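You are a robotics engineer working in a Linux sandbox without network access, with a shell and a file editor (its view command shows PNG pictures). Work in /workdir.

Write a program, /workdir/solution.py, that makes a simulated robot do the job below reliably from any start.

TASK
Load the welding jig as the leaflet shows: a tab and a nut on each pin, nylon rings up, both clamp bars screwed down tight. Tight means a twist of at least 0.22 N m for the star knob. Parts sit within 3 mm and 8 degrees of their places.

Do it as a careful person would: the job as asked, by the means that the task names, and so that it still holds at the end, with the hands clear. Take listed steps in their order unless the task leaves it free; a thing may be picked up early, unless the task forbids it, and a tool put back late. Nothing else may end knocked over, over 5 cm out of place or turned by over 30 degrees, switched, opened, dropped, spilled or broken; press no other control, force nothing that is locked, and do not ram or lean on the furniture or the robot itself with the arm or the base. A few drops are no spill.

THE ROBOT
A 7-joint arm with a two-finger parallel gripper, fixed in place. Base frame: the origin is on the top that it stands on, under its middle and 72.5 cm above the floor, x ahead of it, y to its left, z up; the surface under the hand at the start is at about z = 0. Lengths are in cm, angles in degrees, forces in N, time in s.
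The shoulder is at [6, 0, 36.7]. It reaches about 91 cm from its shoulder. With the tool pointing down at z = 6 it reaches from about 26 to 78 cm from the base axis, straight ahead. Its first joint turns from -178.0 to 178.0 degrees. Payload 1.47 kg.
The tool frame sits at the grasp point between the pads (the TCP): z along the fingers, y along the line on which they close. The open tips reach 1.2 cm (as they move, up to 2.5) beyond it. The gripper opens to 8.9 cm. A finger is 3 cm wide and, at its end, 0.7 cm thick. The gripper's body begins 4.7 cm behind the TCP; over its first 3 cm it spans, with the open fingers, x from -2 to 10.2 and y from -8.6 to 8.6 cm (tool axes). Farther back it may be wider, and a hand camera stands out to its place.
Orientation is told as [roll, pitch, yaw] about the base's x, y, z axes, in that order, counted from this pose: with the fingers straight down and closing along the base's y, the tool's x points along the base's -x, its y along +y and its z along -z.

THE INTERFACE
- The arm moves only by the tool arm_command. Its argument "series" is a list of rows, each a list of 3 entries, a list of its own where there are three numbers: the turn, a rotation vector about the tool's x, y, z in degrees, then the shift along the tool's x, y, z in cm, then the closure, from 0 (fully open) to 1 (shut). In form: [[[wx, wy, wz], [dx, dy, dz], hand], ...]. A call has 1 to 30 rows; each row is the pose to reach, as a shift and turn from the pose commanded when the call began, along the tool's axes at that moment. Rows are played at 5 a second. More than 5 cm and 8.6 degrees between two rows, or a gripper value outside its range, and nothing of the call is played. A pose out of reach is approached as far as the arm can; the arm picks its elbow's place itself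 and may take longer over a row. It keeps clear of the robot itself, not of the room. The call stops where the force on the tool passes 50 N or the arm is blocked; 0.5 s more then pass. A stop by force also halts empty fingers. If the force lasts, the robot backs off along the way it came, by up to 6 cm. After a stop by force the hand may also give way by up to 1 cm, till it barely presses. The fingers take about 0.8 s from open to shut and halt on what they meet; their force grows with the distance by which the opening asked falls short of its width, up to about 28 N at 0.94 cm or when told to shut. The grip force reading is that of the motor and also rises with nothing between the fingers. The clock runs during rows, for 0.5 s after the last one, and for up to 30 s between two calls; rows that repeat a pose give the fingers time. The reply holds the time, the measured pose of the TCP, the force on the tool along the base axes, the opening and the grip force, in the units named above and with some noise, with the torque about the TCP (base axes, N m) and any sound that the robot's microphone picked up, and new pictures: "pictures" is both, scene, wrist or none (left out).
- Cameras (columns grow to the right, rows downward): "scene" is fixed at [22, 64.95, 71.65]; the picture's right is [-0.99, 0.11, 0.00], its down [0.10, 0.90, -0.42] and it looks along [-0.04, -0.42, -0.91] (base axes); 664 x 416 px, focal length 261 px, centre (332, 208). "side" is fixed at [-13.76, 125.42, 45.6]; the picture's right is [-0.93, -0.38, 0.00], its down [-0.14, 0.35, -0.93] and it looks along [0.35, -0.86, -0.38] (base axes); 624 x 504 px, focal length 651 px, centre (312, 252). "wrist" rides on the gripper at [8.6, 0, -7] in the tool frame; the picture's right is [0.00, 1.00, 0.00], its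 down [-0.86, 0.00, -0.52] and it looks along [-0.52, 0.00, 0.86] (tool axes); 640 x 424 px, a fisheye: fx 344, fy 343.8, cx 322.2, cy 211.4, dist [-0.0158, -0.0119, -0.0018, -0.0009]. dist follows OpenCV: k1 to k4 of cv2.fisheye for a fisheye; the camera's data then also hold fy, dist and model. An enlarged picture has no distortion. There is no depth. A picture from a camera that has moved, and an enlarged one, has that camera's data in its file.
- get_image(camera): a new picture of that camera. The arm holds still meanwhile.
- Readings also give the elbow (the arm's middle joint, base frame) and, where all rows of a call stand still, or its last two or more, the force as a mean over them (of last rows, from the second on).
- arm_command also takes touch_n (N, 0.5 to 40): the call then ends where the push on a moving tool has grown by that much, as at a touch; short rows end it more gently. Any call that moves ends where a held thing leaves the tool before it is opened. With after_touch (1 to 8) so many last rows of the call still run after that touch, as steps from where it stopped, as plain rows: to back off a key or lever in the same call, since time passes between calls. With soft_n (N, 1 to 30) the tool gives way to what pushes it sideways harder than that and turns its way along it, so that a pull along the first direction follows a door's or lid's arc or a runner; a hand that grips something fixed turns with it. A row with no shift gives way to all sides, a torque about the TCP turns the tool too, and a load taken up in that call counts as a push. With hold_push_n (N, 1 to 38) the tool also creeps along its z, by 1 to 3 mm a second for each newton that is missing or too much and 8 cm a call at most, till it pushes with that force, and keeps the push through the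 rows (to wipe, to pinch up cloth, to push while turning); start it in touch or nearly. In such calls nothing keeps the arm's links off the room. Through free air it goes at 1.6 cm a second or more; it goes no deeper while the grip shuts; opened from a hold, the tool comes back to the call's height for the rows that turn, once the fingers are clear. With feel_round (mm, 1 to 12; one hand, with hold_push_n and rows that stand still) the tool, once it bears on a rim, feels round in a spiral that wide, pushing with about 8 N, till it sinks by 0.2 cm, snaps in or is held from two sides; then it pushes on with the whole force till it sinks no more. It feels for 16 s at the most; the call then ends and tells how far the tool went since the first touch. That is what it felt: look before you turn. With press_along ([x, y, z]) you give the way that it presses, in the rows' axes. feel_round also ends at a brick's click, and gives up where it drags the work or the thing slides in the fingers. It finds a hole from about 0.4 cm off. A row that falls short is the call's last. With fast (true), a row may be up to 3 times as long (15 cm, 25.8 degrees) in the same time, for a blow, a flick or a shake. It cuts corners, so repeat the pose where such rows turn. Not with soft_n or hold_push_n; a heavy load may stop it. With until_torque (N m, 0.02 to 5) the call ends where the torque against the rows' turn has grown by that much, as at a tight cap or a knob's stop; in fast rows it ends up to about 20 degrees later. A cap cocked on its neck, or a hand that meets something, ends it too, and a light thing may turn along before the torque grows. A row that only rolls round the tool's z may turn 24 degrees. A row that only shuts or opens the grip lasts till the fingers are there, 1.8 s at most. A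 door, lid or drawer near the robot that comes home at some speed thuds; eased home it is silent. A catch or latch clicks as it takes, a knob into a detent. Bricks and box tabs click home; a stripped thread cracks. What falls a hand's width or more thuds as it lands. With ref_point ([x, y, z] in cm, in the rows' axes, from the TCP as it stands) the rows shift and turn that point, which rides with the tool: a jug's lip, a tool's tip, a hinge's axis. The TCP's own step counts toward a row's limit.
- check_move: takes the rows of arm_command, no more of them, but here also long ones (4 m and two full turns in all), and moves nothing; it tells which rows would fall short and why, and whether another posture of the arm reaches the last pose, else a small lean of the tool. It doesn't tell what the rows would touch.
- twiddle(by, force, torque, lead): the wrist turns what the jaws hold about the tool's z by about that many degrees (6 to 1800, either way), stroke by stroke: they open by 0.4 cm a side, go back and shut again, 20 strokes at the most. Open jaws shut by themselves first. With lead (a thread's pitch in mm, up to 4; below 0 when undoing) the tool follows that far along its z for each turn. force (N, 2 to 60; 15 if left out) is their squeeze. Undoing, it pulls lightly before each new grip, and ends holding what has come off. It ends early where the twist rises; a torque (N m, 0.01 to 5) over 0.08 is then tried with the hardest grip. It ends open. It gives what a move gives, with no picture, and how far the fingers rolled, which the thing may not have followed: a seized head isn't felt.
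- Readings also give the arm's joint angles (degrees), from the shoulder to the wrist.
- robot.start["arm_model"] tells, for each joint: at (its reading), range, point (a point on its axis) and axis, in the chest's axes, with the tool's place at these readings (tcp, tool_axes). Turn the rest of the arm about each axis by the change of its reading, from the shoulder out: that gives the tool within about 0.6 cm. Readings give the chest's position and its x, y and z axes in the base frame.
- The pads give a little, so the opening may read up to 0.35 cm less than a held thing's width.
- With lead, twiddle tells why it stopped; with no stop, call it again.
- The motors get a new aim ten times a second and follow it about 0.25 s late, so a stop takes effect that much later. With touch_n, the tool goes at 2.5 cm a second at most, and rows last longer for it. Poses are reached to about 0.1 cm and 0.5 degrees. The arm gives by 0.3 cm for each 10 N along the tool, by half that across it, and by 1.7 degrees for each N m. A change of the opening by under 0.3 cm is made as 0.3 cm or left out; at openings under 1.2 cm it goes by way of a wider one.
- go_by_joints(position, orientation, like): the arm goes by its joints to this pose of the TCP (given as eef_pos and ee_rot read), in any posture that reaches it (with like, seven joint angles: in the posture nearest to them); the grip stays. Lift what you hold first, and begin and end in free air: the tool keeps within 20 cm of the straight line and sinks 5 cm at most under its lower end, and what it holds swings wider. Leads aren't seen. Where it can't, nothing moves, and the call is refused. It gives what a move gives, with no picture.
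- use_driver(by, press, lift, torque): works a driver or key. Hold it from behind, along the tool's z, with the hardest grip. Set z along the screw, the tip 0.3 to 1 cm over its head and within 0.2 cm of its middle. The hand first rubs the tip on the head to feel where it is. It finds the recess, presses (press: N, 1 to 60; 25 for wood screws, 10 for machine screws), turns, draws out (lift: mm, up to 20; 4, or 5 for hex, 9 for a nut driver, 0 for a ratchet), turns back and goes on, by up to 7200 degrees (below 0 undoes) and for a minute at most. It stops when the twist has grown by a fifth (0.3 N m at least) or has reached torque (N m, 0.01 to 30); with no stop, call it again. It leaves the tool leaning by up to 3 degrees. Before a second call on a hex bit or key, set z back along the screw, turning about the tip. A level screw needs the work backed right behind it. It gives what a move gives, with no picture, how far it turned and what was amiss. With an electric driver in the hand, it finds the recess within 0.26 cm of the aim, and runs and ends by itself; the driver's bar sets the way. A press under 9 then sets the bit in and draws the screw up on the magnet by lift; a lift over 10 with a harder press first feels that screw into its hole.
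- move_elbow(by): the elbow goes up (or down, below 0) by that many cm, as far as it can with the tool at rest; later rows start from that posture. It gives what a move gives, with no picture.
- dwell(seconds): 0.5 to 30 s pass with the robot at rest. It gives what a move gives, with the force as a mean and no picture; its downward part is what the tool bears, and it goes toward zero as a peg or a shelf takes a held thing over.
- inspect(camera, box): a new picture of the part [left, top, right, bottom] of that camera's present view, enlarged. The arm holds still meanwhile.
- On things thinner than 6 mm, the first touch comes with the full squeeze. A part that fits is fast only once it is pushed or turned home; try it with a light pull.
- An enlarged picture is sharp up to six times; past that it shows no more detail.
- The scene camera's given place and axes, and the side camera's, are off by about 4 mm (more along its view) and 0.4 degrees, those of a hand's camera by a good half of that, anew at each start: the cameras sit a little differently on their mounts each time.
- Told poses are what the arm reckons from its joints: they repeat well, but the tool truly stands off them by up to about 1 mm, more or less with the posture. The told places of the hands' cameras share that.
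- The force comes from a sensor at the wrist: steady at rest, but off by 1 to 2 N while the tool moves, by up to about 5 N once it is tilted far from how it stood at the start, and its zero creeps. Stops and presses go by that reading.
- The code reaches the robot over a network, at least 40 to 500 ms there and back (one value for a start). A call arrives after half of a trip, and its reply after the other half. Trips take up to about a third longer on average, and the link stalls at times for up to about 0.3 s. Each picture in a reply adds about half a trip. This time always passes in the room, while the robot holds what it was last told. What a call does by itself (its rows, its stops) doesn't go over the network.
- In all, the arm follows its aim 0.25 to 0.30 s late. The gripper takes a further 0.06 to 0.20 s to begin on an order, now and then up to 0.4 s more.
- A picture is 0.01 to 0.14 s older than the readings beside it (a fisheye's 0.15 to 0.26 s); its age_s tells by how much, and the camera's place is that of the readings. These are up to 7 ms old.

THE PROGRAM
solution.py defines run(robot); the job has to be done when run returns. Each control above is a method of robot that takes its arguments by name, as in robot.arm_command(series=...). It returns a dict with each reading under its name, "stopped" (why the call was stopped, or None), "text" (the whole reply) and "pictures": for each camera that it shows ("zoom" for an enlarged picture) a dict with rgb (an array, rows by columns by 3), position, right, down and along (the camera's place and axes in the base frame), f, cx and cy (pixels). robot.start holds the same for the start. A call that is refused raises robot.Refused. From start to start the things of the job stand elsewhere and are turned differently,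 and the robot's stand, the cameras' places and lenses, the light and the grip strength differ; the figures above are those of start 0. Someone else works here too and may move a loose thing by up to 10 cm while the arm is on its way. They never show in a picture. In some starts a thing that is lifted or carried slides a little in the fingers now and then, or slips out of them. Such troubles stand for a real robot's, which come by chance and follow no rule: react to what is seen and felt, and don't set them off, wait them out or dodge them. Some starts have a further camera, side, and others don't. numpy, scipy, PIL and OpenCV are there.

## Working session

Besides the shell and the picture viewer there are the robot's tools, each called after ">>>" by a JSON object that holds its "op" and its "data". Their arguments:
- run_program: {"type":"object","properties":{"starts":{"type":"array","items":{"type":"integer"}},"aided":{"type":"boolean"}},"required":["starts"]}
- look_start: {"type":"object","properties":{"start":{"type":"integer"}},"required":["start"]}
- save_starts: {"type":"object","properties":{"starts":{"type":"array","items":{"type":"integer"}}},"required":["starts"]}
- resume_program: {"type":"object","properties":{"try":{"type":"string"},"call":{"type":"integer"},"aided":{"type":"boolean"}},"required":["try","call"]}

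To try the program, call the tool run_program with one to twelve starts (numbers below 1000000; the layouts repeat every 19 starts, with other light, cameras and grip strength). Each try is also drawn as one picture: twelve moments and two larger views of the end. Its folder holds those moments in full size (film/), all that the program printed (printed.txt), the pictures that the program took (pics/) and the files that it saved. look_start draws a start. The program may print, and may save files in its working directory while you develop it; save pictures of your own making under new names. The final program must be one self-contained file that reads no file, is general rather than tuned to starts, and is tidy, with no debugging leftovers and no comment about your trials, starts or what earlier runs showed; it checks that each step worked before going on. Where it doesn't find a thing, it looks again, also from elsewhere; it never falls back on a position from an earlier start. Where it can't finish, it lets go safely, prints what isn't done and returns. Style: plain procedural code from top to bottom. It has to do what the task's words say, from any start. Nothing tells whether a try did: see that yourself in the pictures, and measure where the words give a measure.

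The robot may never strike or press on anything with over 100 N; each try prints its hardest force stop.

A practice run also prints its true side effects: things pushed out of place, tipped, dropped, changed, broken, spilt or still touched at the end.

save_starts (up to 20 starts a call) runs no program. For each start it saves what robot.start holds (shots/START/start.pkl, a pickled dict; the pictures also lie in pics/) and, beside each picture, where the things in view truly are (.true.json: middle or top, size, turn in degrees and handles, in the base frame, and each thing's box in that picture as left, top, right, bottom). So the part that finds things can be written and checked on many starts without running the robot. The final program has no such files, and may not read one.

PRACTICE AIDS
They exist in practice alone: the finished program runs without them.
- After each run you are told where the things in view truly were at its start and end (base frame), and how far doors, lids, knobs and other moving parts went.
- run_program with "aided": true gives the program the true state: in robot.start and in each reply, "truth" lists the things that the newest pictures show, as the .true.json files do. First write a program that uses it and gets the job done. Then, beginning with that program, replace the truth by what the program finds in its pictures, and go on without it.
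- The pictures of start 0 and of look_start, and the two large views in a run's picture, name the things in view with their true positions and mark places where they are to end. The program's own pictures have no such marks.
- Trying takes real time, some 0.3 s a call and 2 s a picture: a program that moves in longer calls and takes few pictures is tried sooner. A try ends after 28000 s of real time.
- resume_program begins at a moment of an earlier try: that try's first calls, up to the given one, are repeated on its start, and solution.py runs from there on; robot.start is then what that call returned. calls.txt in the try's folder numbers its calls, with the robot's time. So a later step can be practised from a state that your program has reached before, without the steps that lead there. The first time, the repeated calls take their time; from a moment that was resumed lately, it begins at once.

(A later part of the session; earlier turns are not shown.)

View /workdir/tmp/sheet_scene0.png

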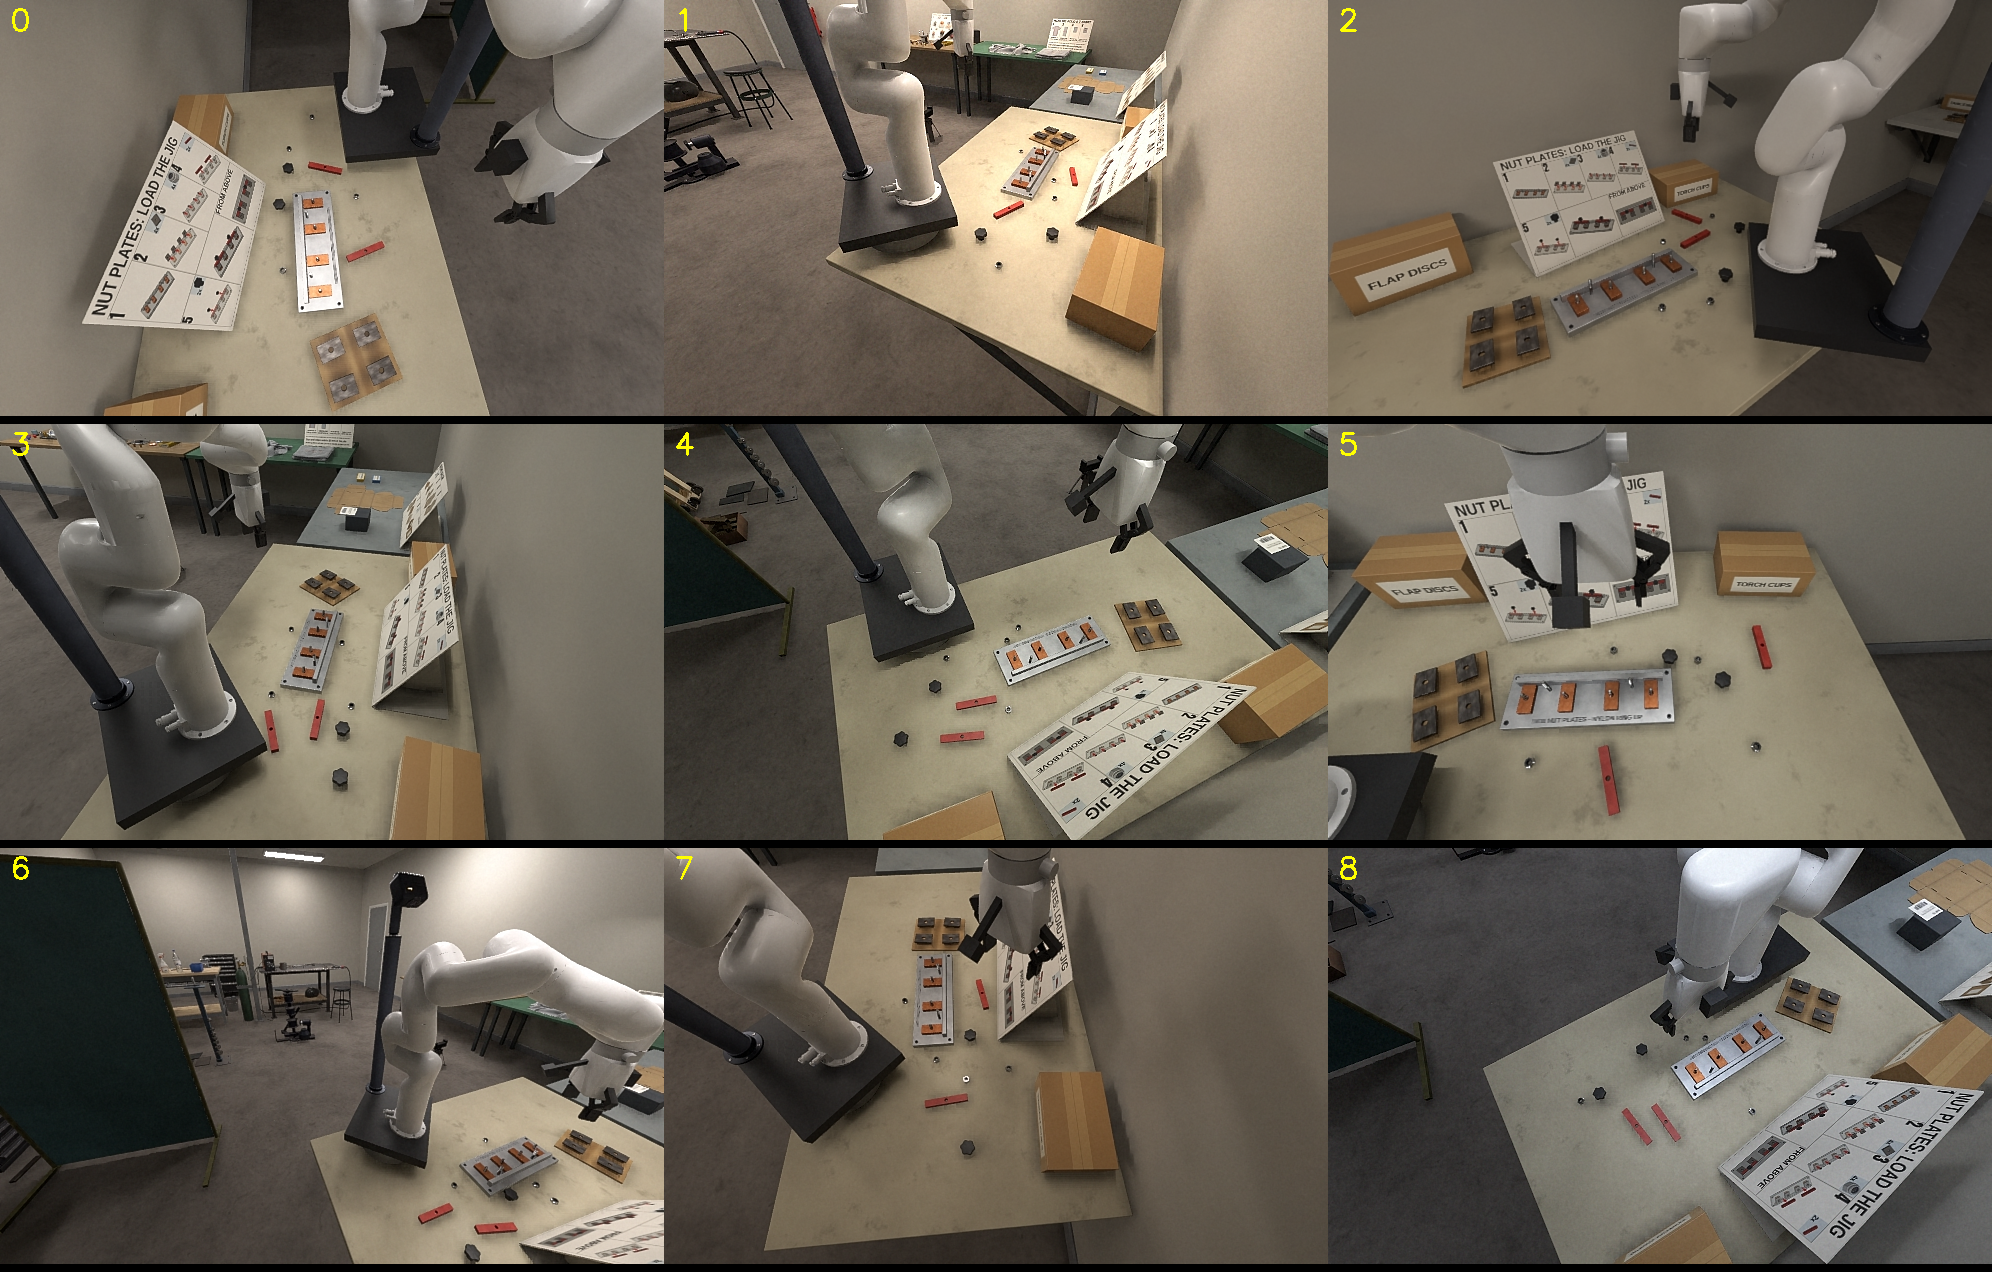

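View /workdir/tmp/sheet_scene1.png

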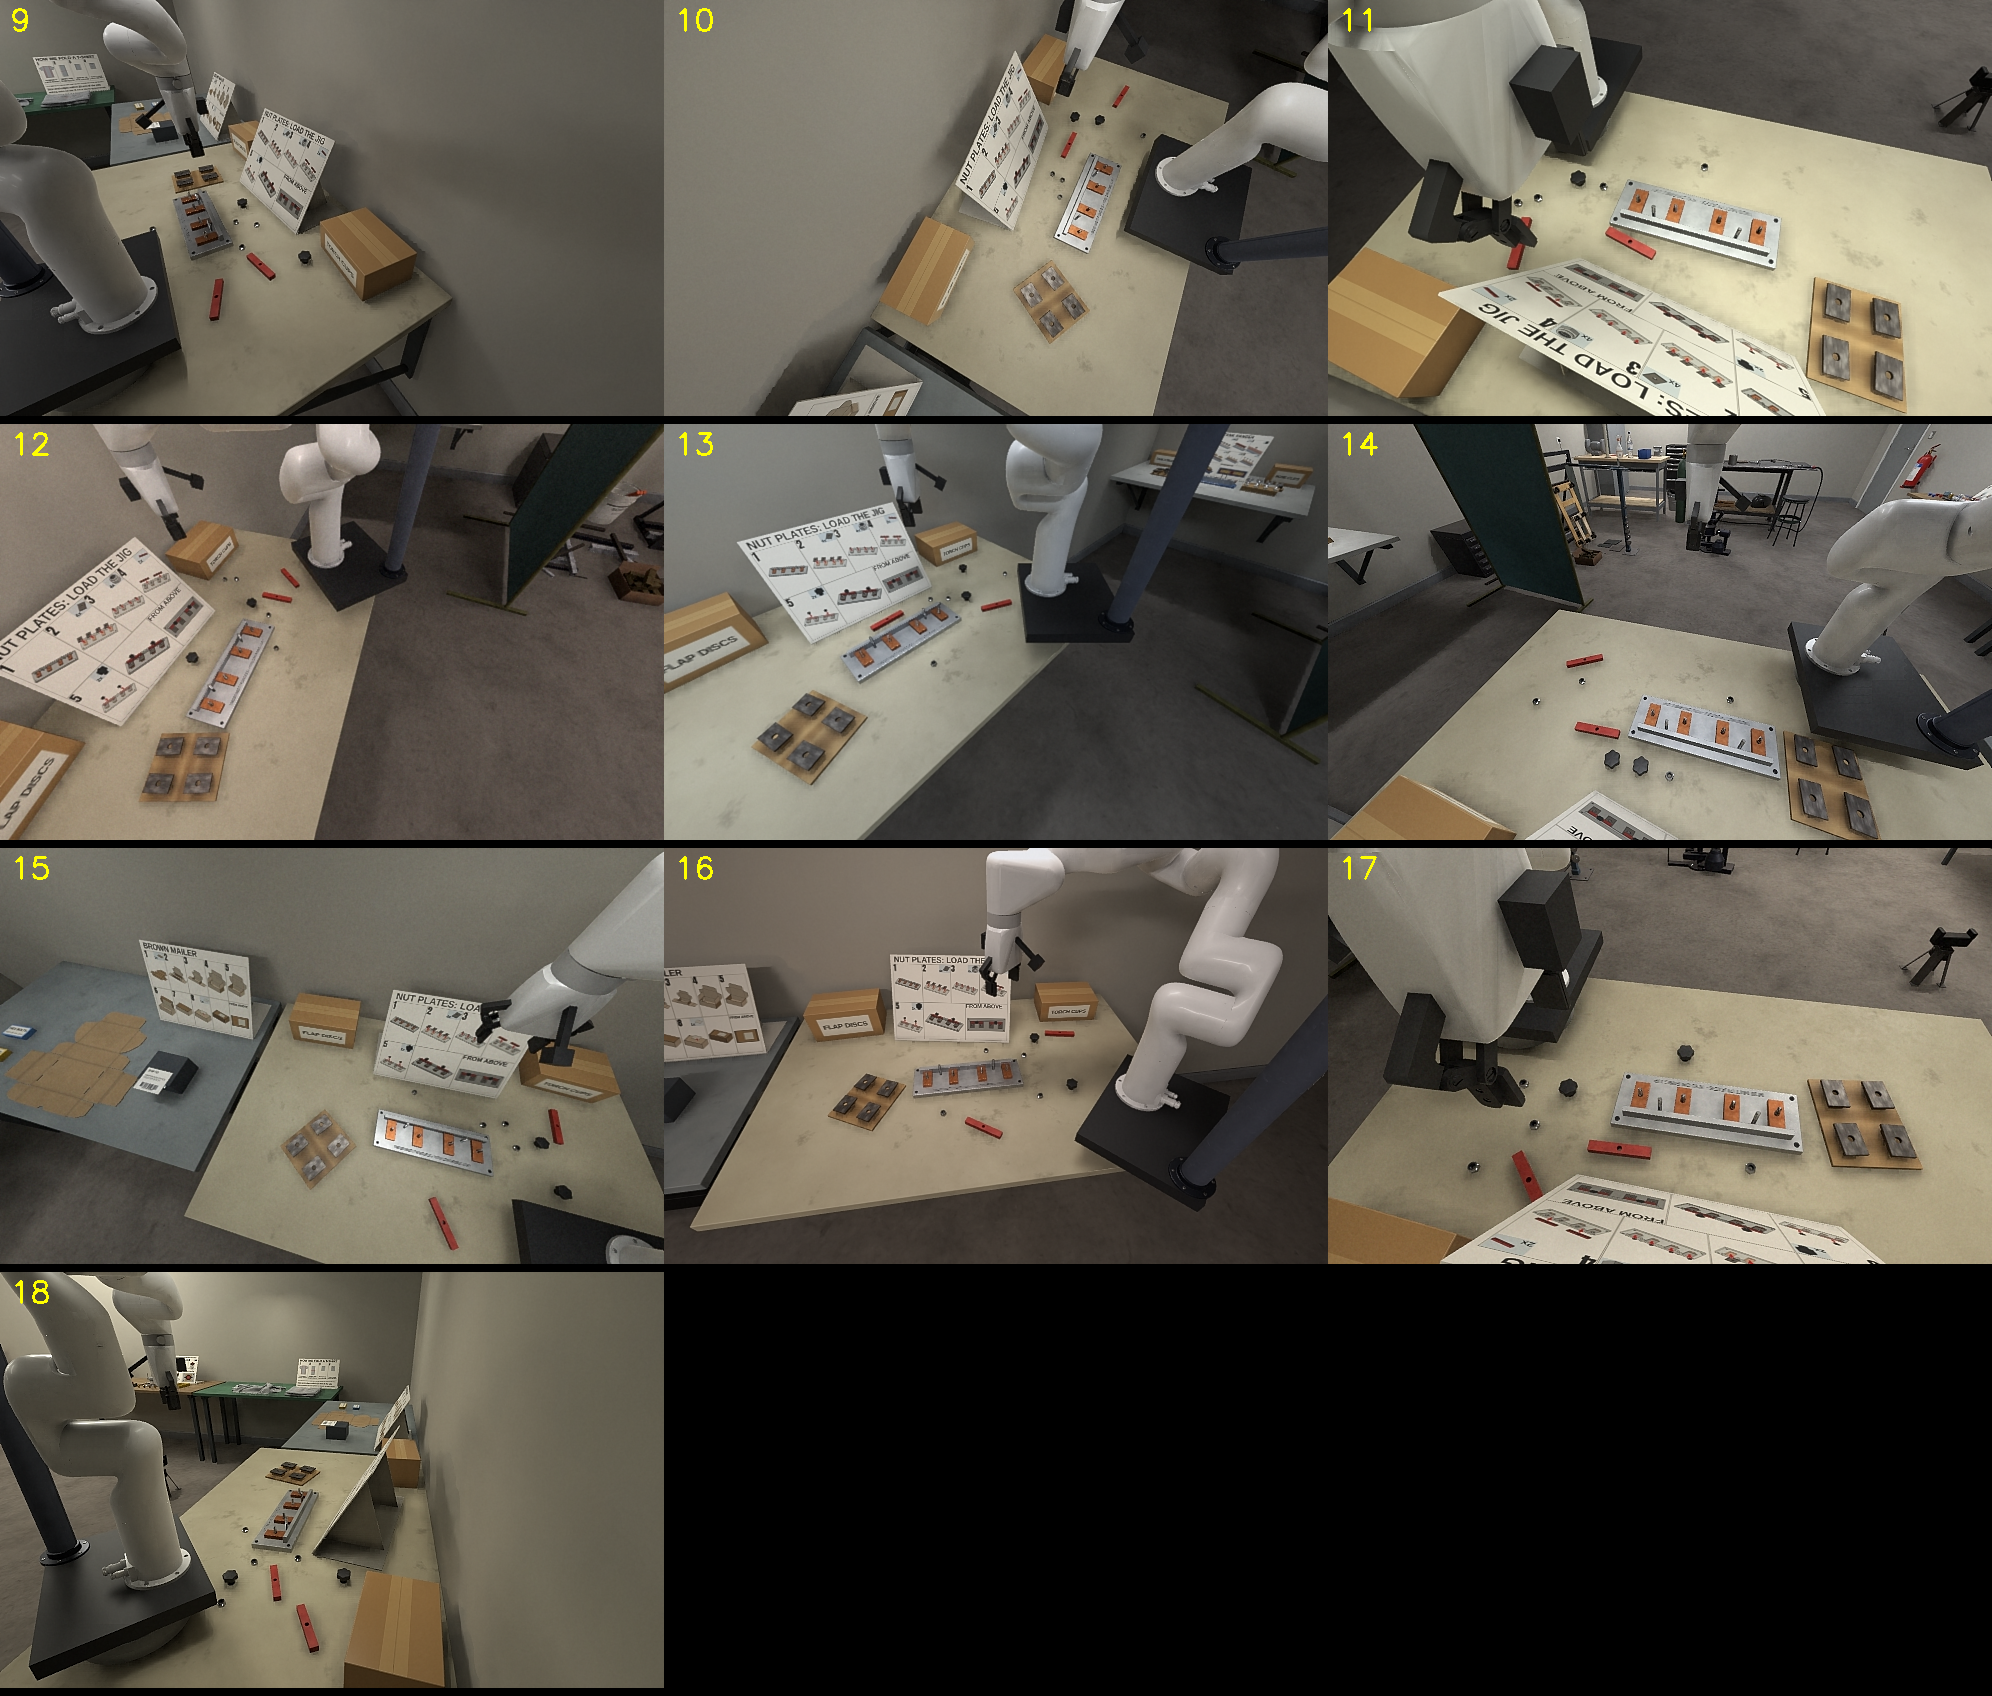

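```bash
cd /workdir; cat > lst.py <<'E'
import json,numpy as np,glob
for s in range(19):
    T={}
    for f in glob.glob(f'shots/{s}/pics/*.true.json'):
        for t in json.load(open(f))['things']:
            T[(t['name'],tuple(t['centre']))]=t
    out={}
    for (n,c),t in sorted(T.items()):
        out.setdefault(n,[]).append(f"({c[0]:.0f},{c[1]:.0f} r{np.hypot(c[0],c[1]):.0f} y{t['yaw']:.0f}{' T%s'%t['tilt'] if t['tilt'] else ''})")
    print(s, set((t['name'][:5],tuple(t['size']),tuple(t['foot_top_z'])) for t in T.values()) if s<3 else '')
    for n in out: print('   ',n[:9],' '.join(out[n]))
E
python3 lst.py
cat > solution.py <<'E'
import numpy as np
def run(robot):
    print(robot.start.keys())
    print(robot.start.get('truth'))
    r=robot.inspect(camera='side',box=[0,90,260,340])
    print(r['text'], {k:v for k,v in r['pictures']['zoom'].items() if k!='rgb'}, r['pictures']['zoom']['rgb'].shape)
    r=robot.inspect(camera='side',box=[10,130,140,230])
    r=robot.inspect(camera='side',box=[110,100,240,200])
    r=robot.inspect(camera='side',box=[30,210,150,320])
    r=robot.inspect(camera='side',box=[110,180,250,280])
    r=robot.inspect(camera='side',box=[180,230,360,370])
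    r=robot.inspect(camera='side',box=[120,360,320,480])
    r=robot.inspect(camera='wrist',box=[180,250,420,350])
    print(r['text'], {k:v for k,v in r['pictures']['zoom'].items() if k!='rgb'}, r['pictures']['zoom']['rgb'].shape)
E
```

```text
0 {('clamp', (11.0, 1.8, 1.4), (0.0, 1.4)), ('strap', (5.8, 4.0, 0.6), (2.0, 2.6)), ('nylon', (1.9, 1.6, 1.2), (0.0, 1.2)), ('star ', (3.6, 3.6, 2.7), (0.0, 2.7))}
    clamp bar (11,47 r48 y-163) (20,19 r27 y160)
    nylon ins (11,30 r32 y-108) (22,-3 r23 y-80) (31,10 r33 y166) (34,50 r60 y24)
    star knob (31,18 r36 y40) (34,31 r46 y-124)
    strap tab (12,75 r76 y17) (14,67 r69 y14) (21,78 r80 y12) (23,70 r74 y18)
1 {('clamp', (11.0, 1.8, 1.4), (0.0, 1.4)), ('strap', (5.8, 4.0, 0.6), (2.0, 2.6)), ('nylon', (1.9, 1.6, 1.2), (0.0, 1.2)), ('star ', (3.6, 3.6, 2.7), (0.0, 2.7))}
    clamp bar (32,-5 r32 y16) (61,5 r61 y-116)
    nylon ins (21,-24 r32 y40) (48,-4 r48 y10) (51,29 r59 y46) (53,5 r53 y-45)
    star knob (20,-13 r24 y29) (38,-20 r43 y173)
    strap tab (64,38 r75 y-66) (68,29 r74 y-62) (72,41 r83 y-63) (75,33 r82 y-68)
2 {('clamp', (11.0, 1.8, 1.4), (0.0, 1.4)), ('star ', (3.6, 3.6, 2.7), (0.0, 2.7)), ('strap', (5.8, 4.0, 0.6), (2.0, 2.6)), ('leafl', (42.0, 19.3, 26.5), (0.0, 26.5)), ('nylon', (1.9, 1.6, 1.2), (0.0, 1.2)), ('carto', (22.0, 15.0, 9.0), (0.0, 9.0))}
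    carton of (36,-47 r59 y-139)
    clamp bar (28,-17 r32 y-128) (32,-29 r43 y-28)
    leaflet (59,-15 r61 y-129)
    nylon ins (22,8 r23 y-112) (24,-31 r39 y-162) (32,12 r34 y-91) (37,-14 r39 y-37)
    star knob (15,-24 r28 y-158) (19,-1 r19 y49)
    strap tab (56,26 r62 y-56) (61,19 r64 y-52) (63,31 r70 y-53) (68,23 r72 y-58)
3 
    clamp bar (18,-5 r18 y-107) (28,-9 r30 y-132)
    nylon ins (22,4 r23 y-21) (38,-10 r39 y-134) (39,25 r46 y1) (49,10 r50 y47)
    parts boa (63,38 r74 y-167)
    star knob (24,-24 r35 y111) (32,-15 r35 y75)
    strap tab (58,42 r71 y-78) (60,33 r68 y-74) (66,44 r79 y-75) (68,35 r76 y-80)
4 
    clamp bar (1,-38 r38 y-17) (7,-31 r32 y-11)
    leaflet (32,-52 r61 y-171)
    nylon ins (3,-16 r16 y129) (14,-36 r39 y51) (22,-17 r28 y-117) (28,-14 r31 y45)
    parts boa (67,-28 r72 y166)
    star knob (-13,-33 r36 y-112) (-2,-23 r23 y-164)
    strap tab (62,-32 r69 y-101) (64,-23 r68 y-105) (69,-34 r77 y-107) (72,-25 r76 y-102)
5 
    clamp bar (10,-40 r42 y14) (36,-74 r82 y0)
    leaflet (53,-33 r63 y-77)
    nylon ins (13,-26 r29 y-93) (14,-68 r69 y144) (33,-59 r68 y48) (36,-40 r54 y0)
    star knob (27,-64 r69 y-15) (33,-53 r62 y18)
    strap tab (20,-5 r21 y24) (24,-12 r26 y21) (29,-1 r29 y19) (32,-9 r33 y25)
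6 
    clamp bar (19,-21 r28 y43) (34,-19 r39 y-152)
    leaflet (61,-14 r63 y-141)
    nylon ins (24,-10 r26 y115) (35,15 r38 y-170) (48,1 r48 y-23) (52,-3 r52 y66)
    star knob (27,-28 r39 y-43) (39,-7 r40 y37)
    strap tab (64,24 r69 y-34) (69,30 r75 y-31) (72,18 r75 y-30) (77,25 r81 y-36)
7 
    carton of (29,-54 r61 y-139)
    clamp bar (13,-27 r30 y141) (45,-11 r46 y-126)
    leaflet (58,-19 r61 y-140)
    nylon ins (20,-16 r26 y34) (21,-26 r34 y-84) (28,5 r28 y121) (31,-33 r45 y178)
    star knob (8,-39 r40 y-115) (31,-19 r36 y157)
    strap tab (49,19 r52 y-50) (55,12 r56 y-46) (55,24 r60 y-47) (61,17 r63 y-52)
8 
    clamp bar (28,-50 r57 y-173) (31,-43 r53 y3)
    leaflet (56,-16 r58 y-87)
    nylon ins (14,-24 r27 y-106) (14,-59 r61 y-98) (17,-19 r25 y48) (42,-21 r47 y-166)
    star knob (10,-37 r39 y-146) (15,-54 r56 y-113)
    strap tab (19,18 r26 y33) (23,11 r25 y30) (27,22 r35 y28) (31,16 r34 y34)
9 
    clamp bar (22,0 r22 y-110) (34,5 r34 y103)
    leaflet (55,33 r65 y-84)
    nylon ins (11,37 r39 y-36) (32,14 r35 y-2) (34,27 r44 y-41) (40,22 r45 y46)
    parts boa (30,64 r71 y-92)
    star knob (39,35 r53 y132) (45,0 r45 y-37)
    strap tab (25,60 r65 y-3) (25,68 r73 y0) (34,60 r69 y1) (34,68 r76 y-5)
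10 
    clamp bar (28,-32 r43 y82) (38,-3 r39 y-91)
    leaflet (55,15 r57 y-83)
    nylon ins (15,-19 r24 y137) (34,17 r38 y-163) (35,11 r37 y120) (39,10 r41 y178)
    star knob (32,-17 r37 y178) (41,-14 r43 y-148)
    strap tab (18,47 r50 y-29) (22,54 r58 y-26) (26,43 r50 y-25) (30,50 r58 y-31)
11 
    clamp bar (6,-35 r35 y105) (28,-28 r40 y-12)
    leaflet (39,-46 r60 y172)
    nylon ins (1,-26 r26 y94) (5,-24 r24 y179) (17,-17 r24 y-99) (38,-5 r38 y152)
    star knob (-9,-15 r17 y-180) (12,-17 r21 y49)
    strap tab (66,-38 r77 y-89) (67,-29 r73 y-93) (74,-38 r84 y-95) (75,-29 r80 y-90)
12 
    carton of (43,-33 r54 y-139)
    clamp bar (19,-6 r20 y-82) (27,1 r27 y136)
    leaflet (70,2 r70 y-141)
    nylon ins (32,7 r33 y123) (35,20 r41 y-33) (37,-15 r40 y14) (41,-18 r44 y-82)
    star knob (36,0 r36 y175) (59,12 r60 y36)
    strap tab (61,39 r73 y-30) (65,46 r80 y-27) (69,35 r77 y-26) (73,42 r84 y-32)
13 
    carton of (43,-40 r59 y-139)
    clamp bar (21,-1 r21 y-159) (56,6 r57 y-133)
    leaflet (67,-5 r68 y-137)
    nylon ins (18,-22 r28 y41) (38,-5 r39 y-43) (39,23 r45 y-47) (45,-5 r45 y153)
    star knob (32,-5 r32 y129) (35,-24 r42 y146)
    strap tab (56,40 r69 y-25) (60,48 r76 y-22) (65,36 r74 y-21) (68,44 r81 y-27)
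14 
    clamp bar (61,31 r68 y4) (74,12 r75 y-148)
    nylon ins (30,14 r33 y108) (42,36 r55 y-39) (72,19 r74 y-4) (80,28 r85 y-38)
    star knob (48,36 r60 y-19) (54,36 r65 y49)
    strap tab (5,24 r24 y89) (6,33 r34 y84) (13,23 r27 y86) (14,33 r35 y90)
15 
    clamp bar (5,36 r36 y-149) (39,1 r39 y-4)
    leaflet (53,39 r66 y-89)
    nylon ins (29,14 r32 y-160) (34,23 r41 y52) (36,16 r39 y112) (40,45 r60 y142)
    star knob (20,5 r20 y51) (32,7 r33 y-143)
    strap tab (9,71 r72 y-36) (14,78 r79 y-33) (16,66 r68 y-32) (21,73 r76 y-38)
16 
    clamp bar (36,29 r46 y10) (40,-21 r45 y34)
    leaflet (74,-1 r75 y-145)
    nylon ins (30,10 r31 y-159) (44,-3 r44 y72) (49,32 r58 y-147) (56,3 r56 y180)
    star knob (24,1 r24 y173) (45,-12 r47 y-26)
    strap tab (65,45 r79 y-73) (68,36 r77 y-69) (72,47 r87 y-70) (75,39 r85 y-75)
17 
    carton of (2,-54 r54 y176)
    clamp bar (16,-37 r41 y134) (30,-30 r42 y-178)
    leaflet (44,-45 r63 y178)
    nylon ins (6,-36 r37 y89) (8,-19 r21 y-15) (13,-28 r31 y-171) (52,-29 r60 y84)
    star knob (17,-20 r26 y34) (39,-8 r39 y-114)
    strap tab (68,-13 r69 y-84) (69,-22 r72 y-80) (76,-12 r77 y-81) (77,-21 r80 y-86)
18 
    clamp bar (28,-23 r36 y75) (28,-7 r29 y-111)
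    nylon ins (16,-7 r17 y35) (27,2 r27 y79) (31,18 r36 y57) (37,-2 r37 y169)
    star knob (20,-1 r20 y89) (42,-16 r45 y-13)
    strap tab (56,49 r75 y-62) (61,41 r73 y-58) (64,53 r83 y-59) (68,45 r81 y-64)
```

>>> {"op": "run_program", "data": {"starts": [0], "aided": true}}

```text
start 0: the program ran to its end; ended at 3 s after 8 calls; force stops 0; side effects: none; picture: runs/003_start0/film.png
truly, at the start (base frame, cm): strap tab middle [12.2, 75.1, 2.3], turned 17.0 degrees; nylon insert nut middle [22.5, -3.3, 0.6], turned -80.0 degrees; strap tab middle [21.1, 77.5, 2.3], turned 12.0 degrees; nylon insert nut middle [31.1, 9.6, 0.6], turned 166.0 degrees; strap tab middle [14.3, 67.4, 2.3], turned 14.0 degrees; nylon insert nut middle [34.2, 49.8, 0.6], turned 24.0 degrees; strap tab middle [23.2, 69.8, 2.3], turned 18.0 degrees; nylon insert nut middle [11.3, 29.7, 0.6], turned -108.0 degrees; clamp bar middle [11.3, 47.1, 0.7], turned -163.0 degrees; clamp bar middle [19.8, 18.7, 0.7], turned 160.0 degrees; star knob middle [31.4, 18.2, 1.4], turned 40.0 degrees; star knob middle [34.5, 30.6, 1.4], turned -124.0 degrees
truly, at the end (base frame, cm): strap tab middle [12.2, 75.1, 2.3], turned 17.0 degrees; nylon insert nut middle [22.5, -3.3, 0.6], turned -80.0 degrees; strap tab middle [21.1, 77.5, 2.3], turned 12.0 degrees; nylon insert nut middle [31.1, 9.6, 0.6], turned 166.0 degrees; strap tab middle [14.3, 67.4, 2.3], turned 14.0 degrees; nylon insert nut middle [34.2, 49.8, 0.6], turned 24.0 degrees; strap tab middle [23.2, 69.8, 2.3], turned 18.0 degrees; nylon insert nut middle [11.3, 29.7, 0.6], turned -108.0 degrees; clamp bar middle [11.3, 47.1, 0.7], turned -163.0 degrees; clamp bar middle [19.8, 18.7, 0.7], turned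 160.0 degrees; star knob middle [31.4, 18.2, 1.4], turned 40.0 degrees; star knob middle [34.5, 30.6, 1.4], turned -124.0 degrees
dict_keys(['stopped', 'text', 'clock', 'eef_pos', 'ee_rot', 'ft_force', 'torque', 'width', 'gripper_force', 'joint angles', 'elbow', 'chest position', 'chest axes', 'truth', 'pictures', 'arm_model'])
[{'name': 'strap tab', 'centre': [12.2, 75.1, 2.3], 'size': [5.8, 4.0, 0.6], 'yaw': 17.0, 'tilt': 0, 'foot_top_z': [2.0, 2.6]}, {'name': 'nylon insert nut', 'centre': [22.5, -3.3, 0.6], 'size': [1.9, 1.6, 1.2], 'yaw': -80.0, 'tilt': 0, 'foot_top_z': [0.0, 1.2]}, {'name': 'strap tab', 'centre': [21.1, 77.5, 2.3], 'size': [5.8, 4.0, 0.6], 'yaw': 12.0, 'tilt': 0, 'foot_top_z': [2.0, 2.6]}, {'name': 'nylon insert nut', 'centre': [31.1, 9.6, 0.6], 'size': [1.9, 1.6, 1.2], 'yaw': 166.0, 'tilt': 0, 'foot_top_z': [0.0, 1.2]}, {'name': 'strap tab', 'centre': [14.3, 67.4, 2.3], 'size': [5.8, 4.0, 0.6], 'yaw': 14.0, 'tilt': 0, 'foot_top_z': [2.0, 2.6]}, {'name': 'nylon insert nut', 'centre': [34.2, 49.8, 0.6], 'size': [1.9, 1.6, 1.2], 'yaw': 24.0, 'tilt': 0, 'foot_top_z': [0.0, 1.2]}, {'name': 'strap tab', 'centre': [23.2, 69.8, 2.3], 'size': [5.8, 4.0, 0.6], 'yaw': 18.0, 'tilt': 0, 'foot_top_z': [2.0, 2.6]}, {'name': 'nylon insert nut', 'centre': [11.3, 29.7, 0.6], 'size': [1.9, 1.6, 1.2], 'yaw': -108.0, 'tilt': 0, 'foot_top_z': [0.0, 1.2]}, {'name': 'clamp bar', 'centre': [11.3, 47.1, 0.7], 'size': [11.0, 1.8, 1.4], 'yaw': -163.0, 'tilt': 0, 'foot_top_z': [0.0, 1.4]}, {'name': 'clamp bar', 'centre': [19.8, 18.7, 0.7], 'size': [11.0, 1.8, 1.4], 'yaw': 160.0, 'tilt': 0, 'foot_top_z': [0.0, 1.4]}, {'name': 'star knob', 'centre': [31.4, 18.2, 1.4], 'size': [3.6, 3.6, 2.7], 'yaw': 40.0, 'tilt': 0, 'foot_top_z': [0.0, 2.7]}, {'name': 'star knob', 'centre': [34.5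, 30.6, 1.4], 'size': [3.6, 3.6, 2.7], 'yaw': -124.0, 'tilt': 0, 'foot_top_z': [0.0, 2.7]}]
2.02 times; it has an f, cx and cy of its own {'position': array([-13.76, 125.42,  45.6 ]), 'right': array([-0.9267, -0.3758,  0.    ]), 'down': array([-0.1412,  0.3482, -0.9267]), 'along': array([ 0.3483, -0.8588, -0.3758]), 'f': 1313.3, 'cx': 629.0, 'cy': 326.6, 'age_s': 0.077} (504, 624, 3)
2.38 times; it has an f, cx and cy of its own {'position': array([-15.58,  47.26,  40.12]), 'right': array([-0.0019,  1.    ,  0.0011]), 'down': array([0.856 , 0.0011, 0.5169]), 'along': array([ 0.5169,  0.002 , -0.856 ]), 'f': 818.6, 'cx': 384.9, 'cy': 85.8, 'age_s': 0.198} (640, 640, 3)
```

```bash
cd /workdir; ls -R runs/003_start0 | head -60; cat runs/003_start0/calls.txt; python3 -c "
import cv2,glob,numpy as np
fs=sorted(glob.glob('runs/003_start0/pics/*zoom*.png'))
print(fs)
ims=[cv2.resize(cv2.imread(f),(624,504)) for f in fs]
cv2.imwrite('tmp/a.png',np.vstack([np.hstack(ims[:3]),np.hstack(ims[3:6])]))
"
```

```text
runs/003_start0:
calls.txt
film
film.png
pics
printed.txt
solution.py

runs/003_start0/film:
00_0s.png
01_0s.png
02_0s.png
03_0s.png
04_0s.png
05_0s.png
06_3s.png
07_3s.png
08_3s.png
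09_3s.png
10_3s.png
11_3s.png

runs/003_start0/pics:
000_scene.json
000_scene.png
000_side.json
000_side.png
000_wrist.json
000_wrist.png
001_zoom.json
001_zoom.png
002_zoom.json
002_zoom.png
003_zoom.json
003_zoom.png
004_zoom.json
004_zoom.png
005_zoom.json
005_zoom.png
006_zoom.json
006_zoom.png
007_zoom.json
007_zoom.png
008_zoom.json
008_zoom.png
1 0.2 s inspect
2 0.6 s inspect
3 1.0 s inspect
4 1.4 s inspect
5 1.8 s inspect
6 2.2 s inspect
7 2.6 s inspect
8 3.1 s inspect
['runs/003_start0/pics/001_zoom.png', 'runs/003_start0/pics/002_zoom.png', 'runs/003_start0/pics/003_zoom.png', 'runs/003_start0/pics/004_zoom.png', 'runs/003_start0/pics/005_zoom.png', 'runs/003_start0/pics/006_zoom.png', 'runs/003_start0/pics/007_zoom.png', 'runs/003_start0/pics/008_zoom.png']
```

View /workdir/tmp/a.png

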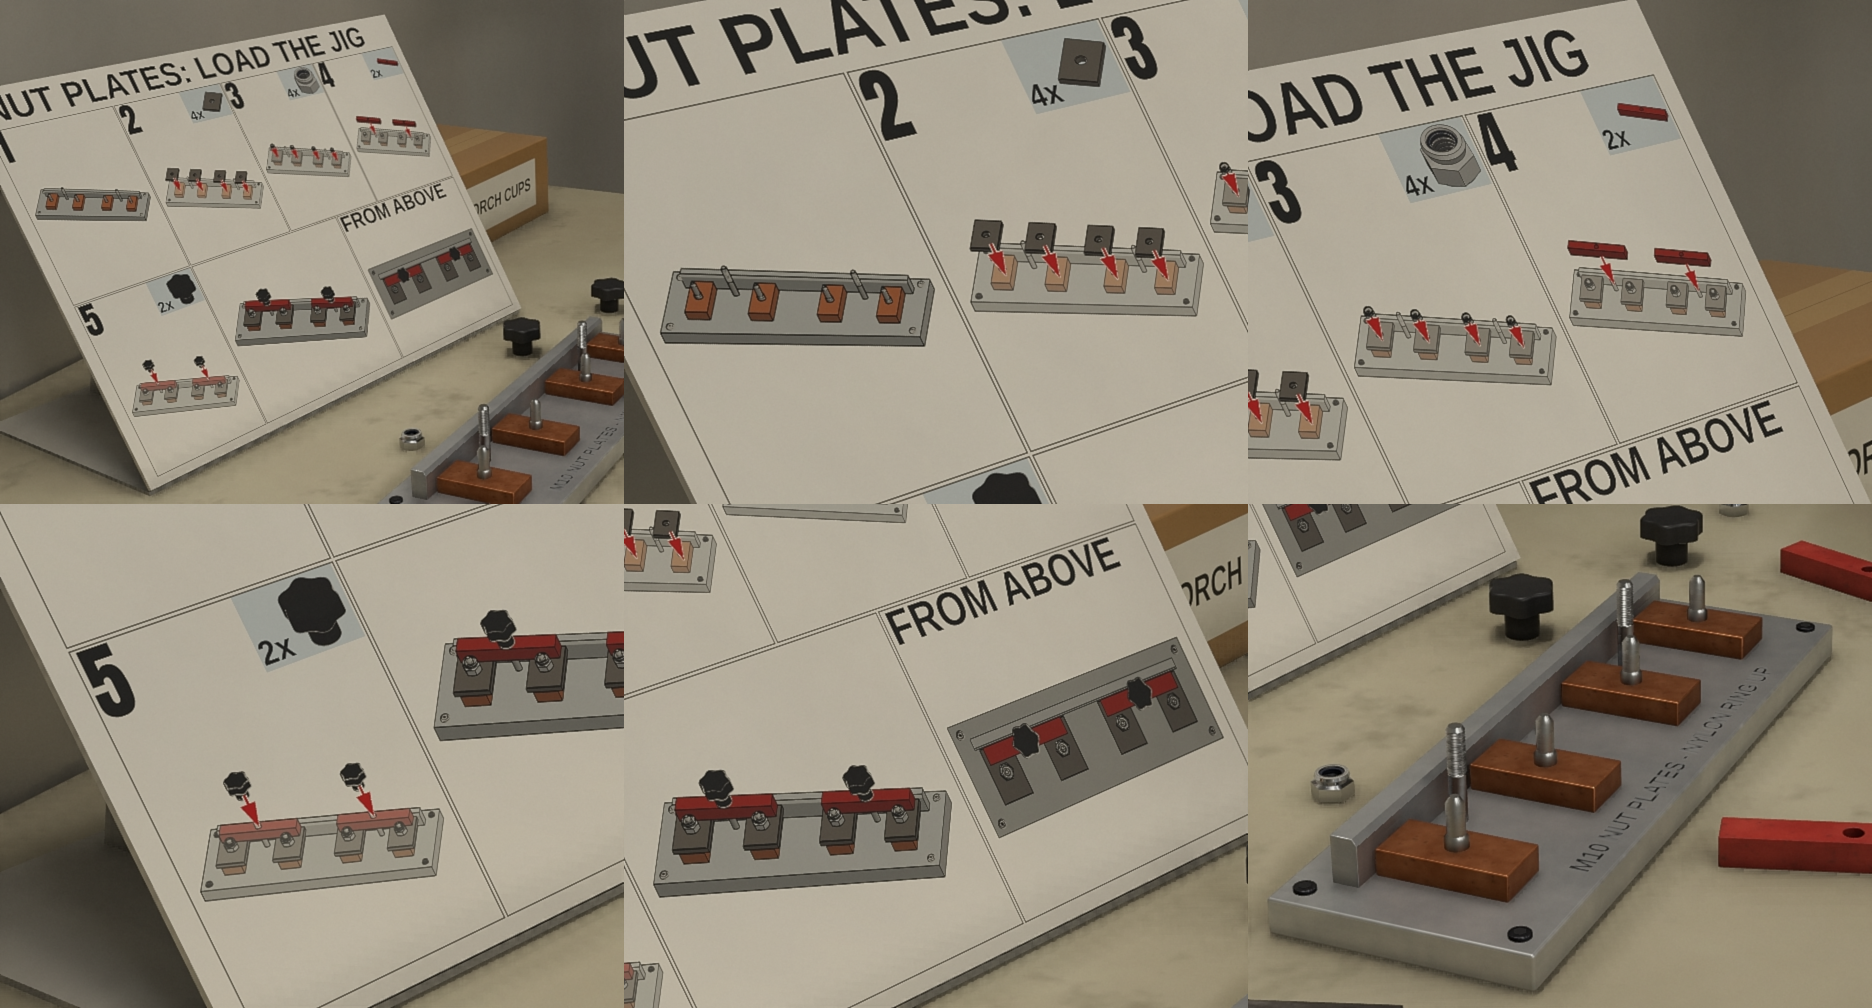

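```bash
cd /workdir; python3 -c "
import cv2,glob,numpy as np
fs=sorted(glob.glob('runs/003_start0/pics/*zoom*.png'))
a=cv2.imread(fs[6]);b=cv2.imread(fs[7])
print(a.shape,b.shape)
o=np.zeros((640,624+640,3),np.uint8);o[:504,:624]=a;o[:,624:]=b
cv2.imwrite('tmp/a.png',o)
"; cat runs/003_start0/pics/008_zoom.json
```

```text
(504, 624, 3) (640, 640, 3)
{"position": [-15.58, 47.26, 40.12], "right": [-0.0019, 1.0, 0.0011], "down": [0.856, 0.0011, 0.5169], "along": [0.5169, 0.002, -0.856], "f": 818.6, "cx": 384.9, "cy": 85.8, "age_s": 0.198}
```

View /workdir/tmp/a.png

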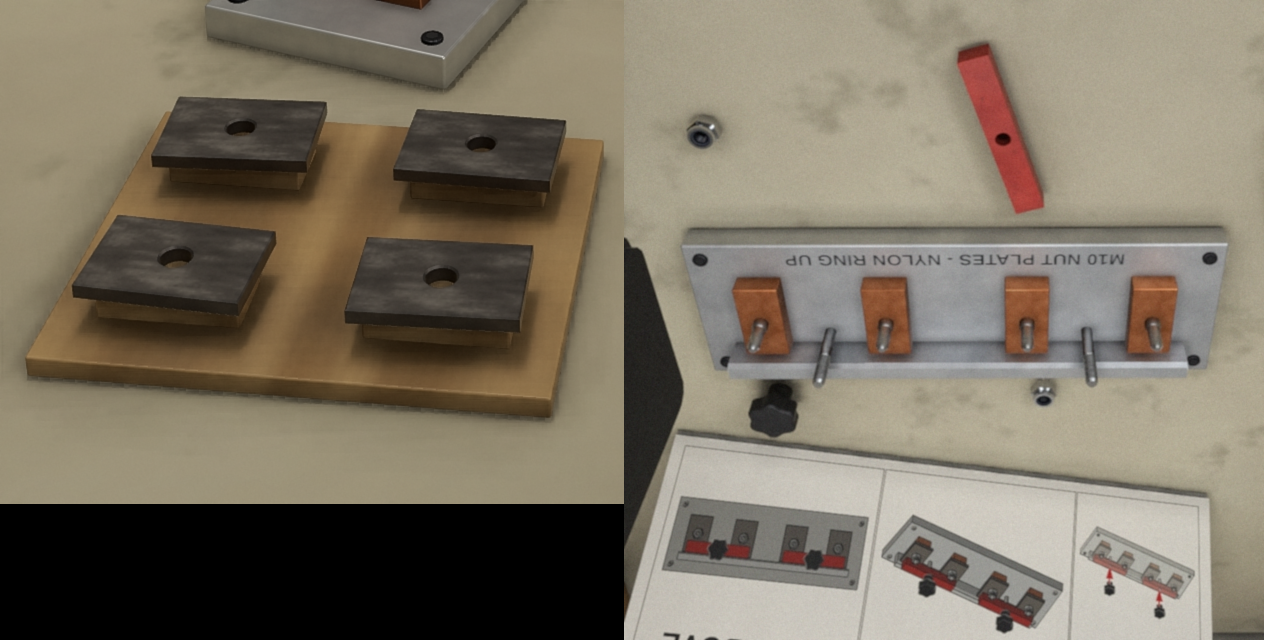

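View /workdir/runs/003_start0/film.png

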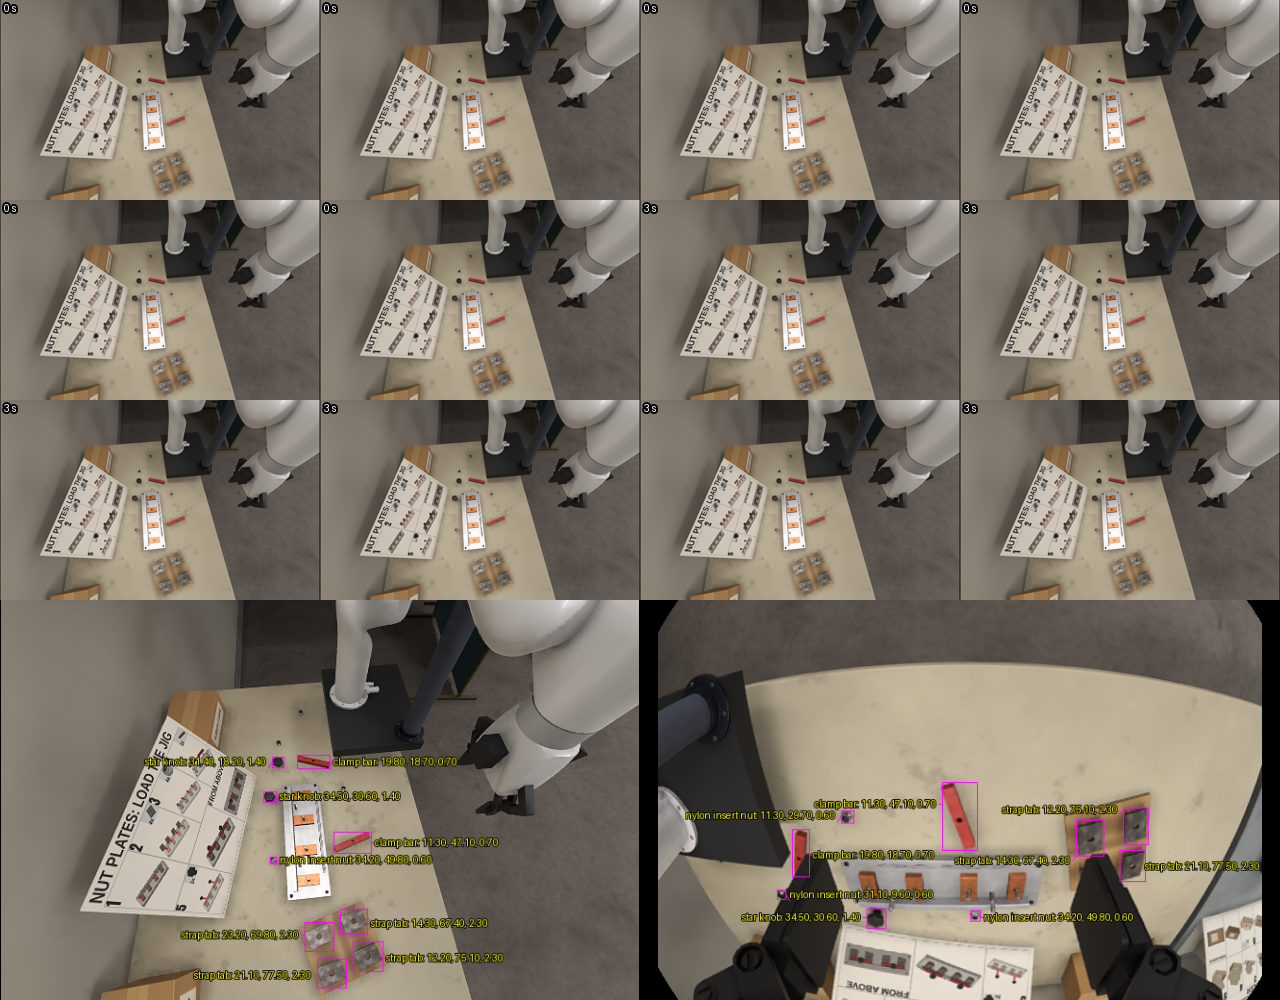

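```bash
cd /workdir; mkdir -p dev; cat > dev/x_base.py <<'E'
import numpy as np, cv2, pickle
from scipy.spatial.transform import Rotation as Rot
R0=np.diag([-1.,1,-1])
def pose_of(r):
    return np.array(r['eef_pos'],float), Rot.from_euler('xyz',r['ee_rot'],degrees=True).as_matrix()@R0
def down(az,tilt=0):
    """tool x toward azimuth az; tilt>0 leans the tool z toward tool x"""
    a=np.radians(az); x=np.array([np.cos(a),np.sin(a),0]); z=np.array([0,0,-1.])
    R=np.column_stack([x,np.cross(z,x),z])
    return R@Rot.from_euler('y',tilt,degrees=True).as_matrix()
class S: pass
def note(r):
    S.r=r; S.p,S.R=pose_of(r); return r
def move(robot,p,R,hand=0,step=4.5,hold=1,**kw):
    p=np.array(p,float)
    d=S.R.T@(p-S.p); w=Rot.from_matrix(S.R.T@R).as_rotvec(degrees=True)
    n=int(max(1,np.ceil(np.linalg.norm(d)/step),np.ceil(np.linalg.norm(w)/8)))
    rows=[[list(w*k/n),list(d*k/n),hand] for k in range(1,n+1)]
    rows+=[rows[-1]]*hold
    r=note(robot.arm_command(series=rows,**kw))
    print('move',np.round(p,2),'->',r['eef_pos'],r['ee_rot'],r['joint angles'],r['stopped'],'t',r['clock'],'w',r['width'],'F',r['ft_force'])
    return r
def project(c,P):
    P=np.asarray(P,float)-c['position']
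    x,y,z=P@c['right'],P@c['down'],P@c['along']
    if c.get('model')=='fisheye':
        r=np.hypot(x,y)+1e-9; t=np.arctan2(r,z); k=c['dist']
        s=t*(1+k[0]*t**2+k[1]*t**4+k[2]*t**6+k[3]*t**8)/r
        return np.stack([c['f']*x*s+c['cx'],c['fy']*y*s+c['cy']],-1)
    return np.stack([c['f']*x/z+c['cx'],c['f']*y/z+c['cy']],-1)
def ray(c,uv):
    uv=np.asarray(uv,float)
    x=(uv[...,0]-c['cx'])/c['f']; y=(uv[...,1]-c['cy'])/c.get('fy',c['f'])
    if c.get('model')=='fisheye':
        td=np.hypot(x,y)+1e-9; t=td.copy(); k=c['dist']
        for _ in range(8): t=td/(1+k[0]*t**2+k[1]*t**4+k[2]*t**6+k[3]*t**8)
        x,y=x*np.tan(t)/td,y*np.tan(t)/td
    return x[...,None]*np.array(c['right'])+y[...,None]*np.array(c['down'])+np.array(c['along'])
def onplane(c,uv,z):
    d=ray(c,uv); return np.array(c['position'])+d*((z-c['position'][2])/d[...,2])[...,None]
def load(f):
    import json
    c=json.load(open(f.replace('.png','.json'))); c={k:(np.array(v) if isinstance(v,list) else v) for k,v in c.items()}
    c['rgb']=cv2.imread(f)[...,::-1].copy(); return c
E
cat > tmp/t.py <<'E'
import sys; sys.path.insert(0,'dev')
from x_base import *
c=load('runs/003_start0/pics/008_zoom.png')
print(onplane(c,[[135,315],[261,316],[403,316],[529,316]],2.7))
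print(onplane(c,[[76,260],[586,258],[569,360],[103,361]],1.3))
print(onplane(c,[[55,432],[585,494]],0))
E
python3 tmp/t.py
```

```text
[[24.23487148 31.3283381   2.7       ]
 [24.31937838 39.41354285  2.7       ]
 [24.31273654 48.54593256  2.7       ]
 [24.30684009 56.65342824  2.7       ]]
[[20.81423464 27.75073069  1.3       ]
 [20.61589358 60.14264515  1.3       ]
 [30.09791775 60.18451582  1.3       ]
 [30.21924898 27.81042315  1.3       ]]
[[39.75208534 22.06602232  0.        ]
 [47.70786646 63.83132364  0.        ]]
```

```bash
cd /workdir; cat dev/x_base.py > solution.py; cat >> solution.py <<'E'
def zoom(robot,P,half):
    c=robot.get_image(camera='wrist')['pictures']['wrist']
    u,v=project(c,P)
    r=robot.inspect(camera='wrist',box=[int(u-half),int(v-half),int(u+half),int(v+half)])
    print(r['text'],[int(u-half),int(v-half),int(u+half),int(v+half)],{k:v for k,v in r['pictures']['zoom'].items() if k!='rgb'})
def run(robot):
    note(robot.start)
    move(robot,[10,44,30],down(180))
    move(robot,[24,44,24],down(180))
    zoom(robot,[25,44,2],200)
    move(robot,[24,52.5,13],down(180))
    zoom(robot,[25,52.5,2],150)
    zoom(robot,[25,48.5,3],55)
    move(robot,[24,52.5,13],down(100))
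    zoom(robot,[25,52.5,2],150)
    move(robot,[24,52.5,13],down(0))
    zoom(robot,[25,52.5,2],150)
    move(robot,[24,44,24],down(0))
    zoom(robot,[25,44,2],200)
    move(robot,[24,44,24],down(90))
    zoom(robot,[25,44,2],200)
    # low side view of pins
    move(robot,[17,52.5,9],down(180,-25))
    zoom(robot,[25,52.5,3],150)
    zoom(robot,[25,48.5,4],55)
    zoom(robot,[27,52.5,5],55)
    # leaflet
    move(robot,[38,30,16],down(180,-20))
    zoom(robot,[44,27,5],80)
    # tab
    move(robot,[20,50,16],down(180))
    move(robot,[14.3,67.4,9],down(194))
    zoom(robot,[14.3,67.4,2.6],80)
    move(robot,[11.3,47.1,14],down(197))
    move(robot,[11.3,47.1,8],down(197))
    zoom(robot,[11.3,47.1,1],130)
    move(robot,[11.3,29.7,8],down(90))
    zoom(robot,[11.3,29.7,0.6],40)
    move(robot,[20,29.7,15],down(90))
    move(robot,[31.4,18.2,15],down(90))
    move(robot,[31.4,18.2,8],down(90))
    zoom(robot,[31.4,18.2,1.5],60)
    print(S.r['text'])
E
```

```text
(no output)
```

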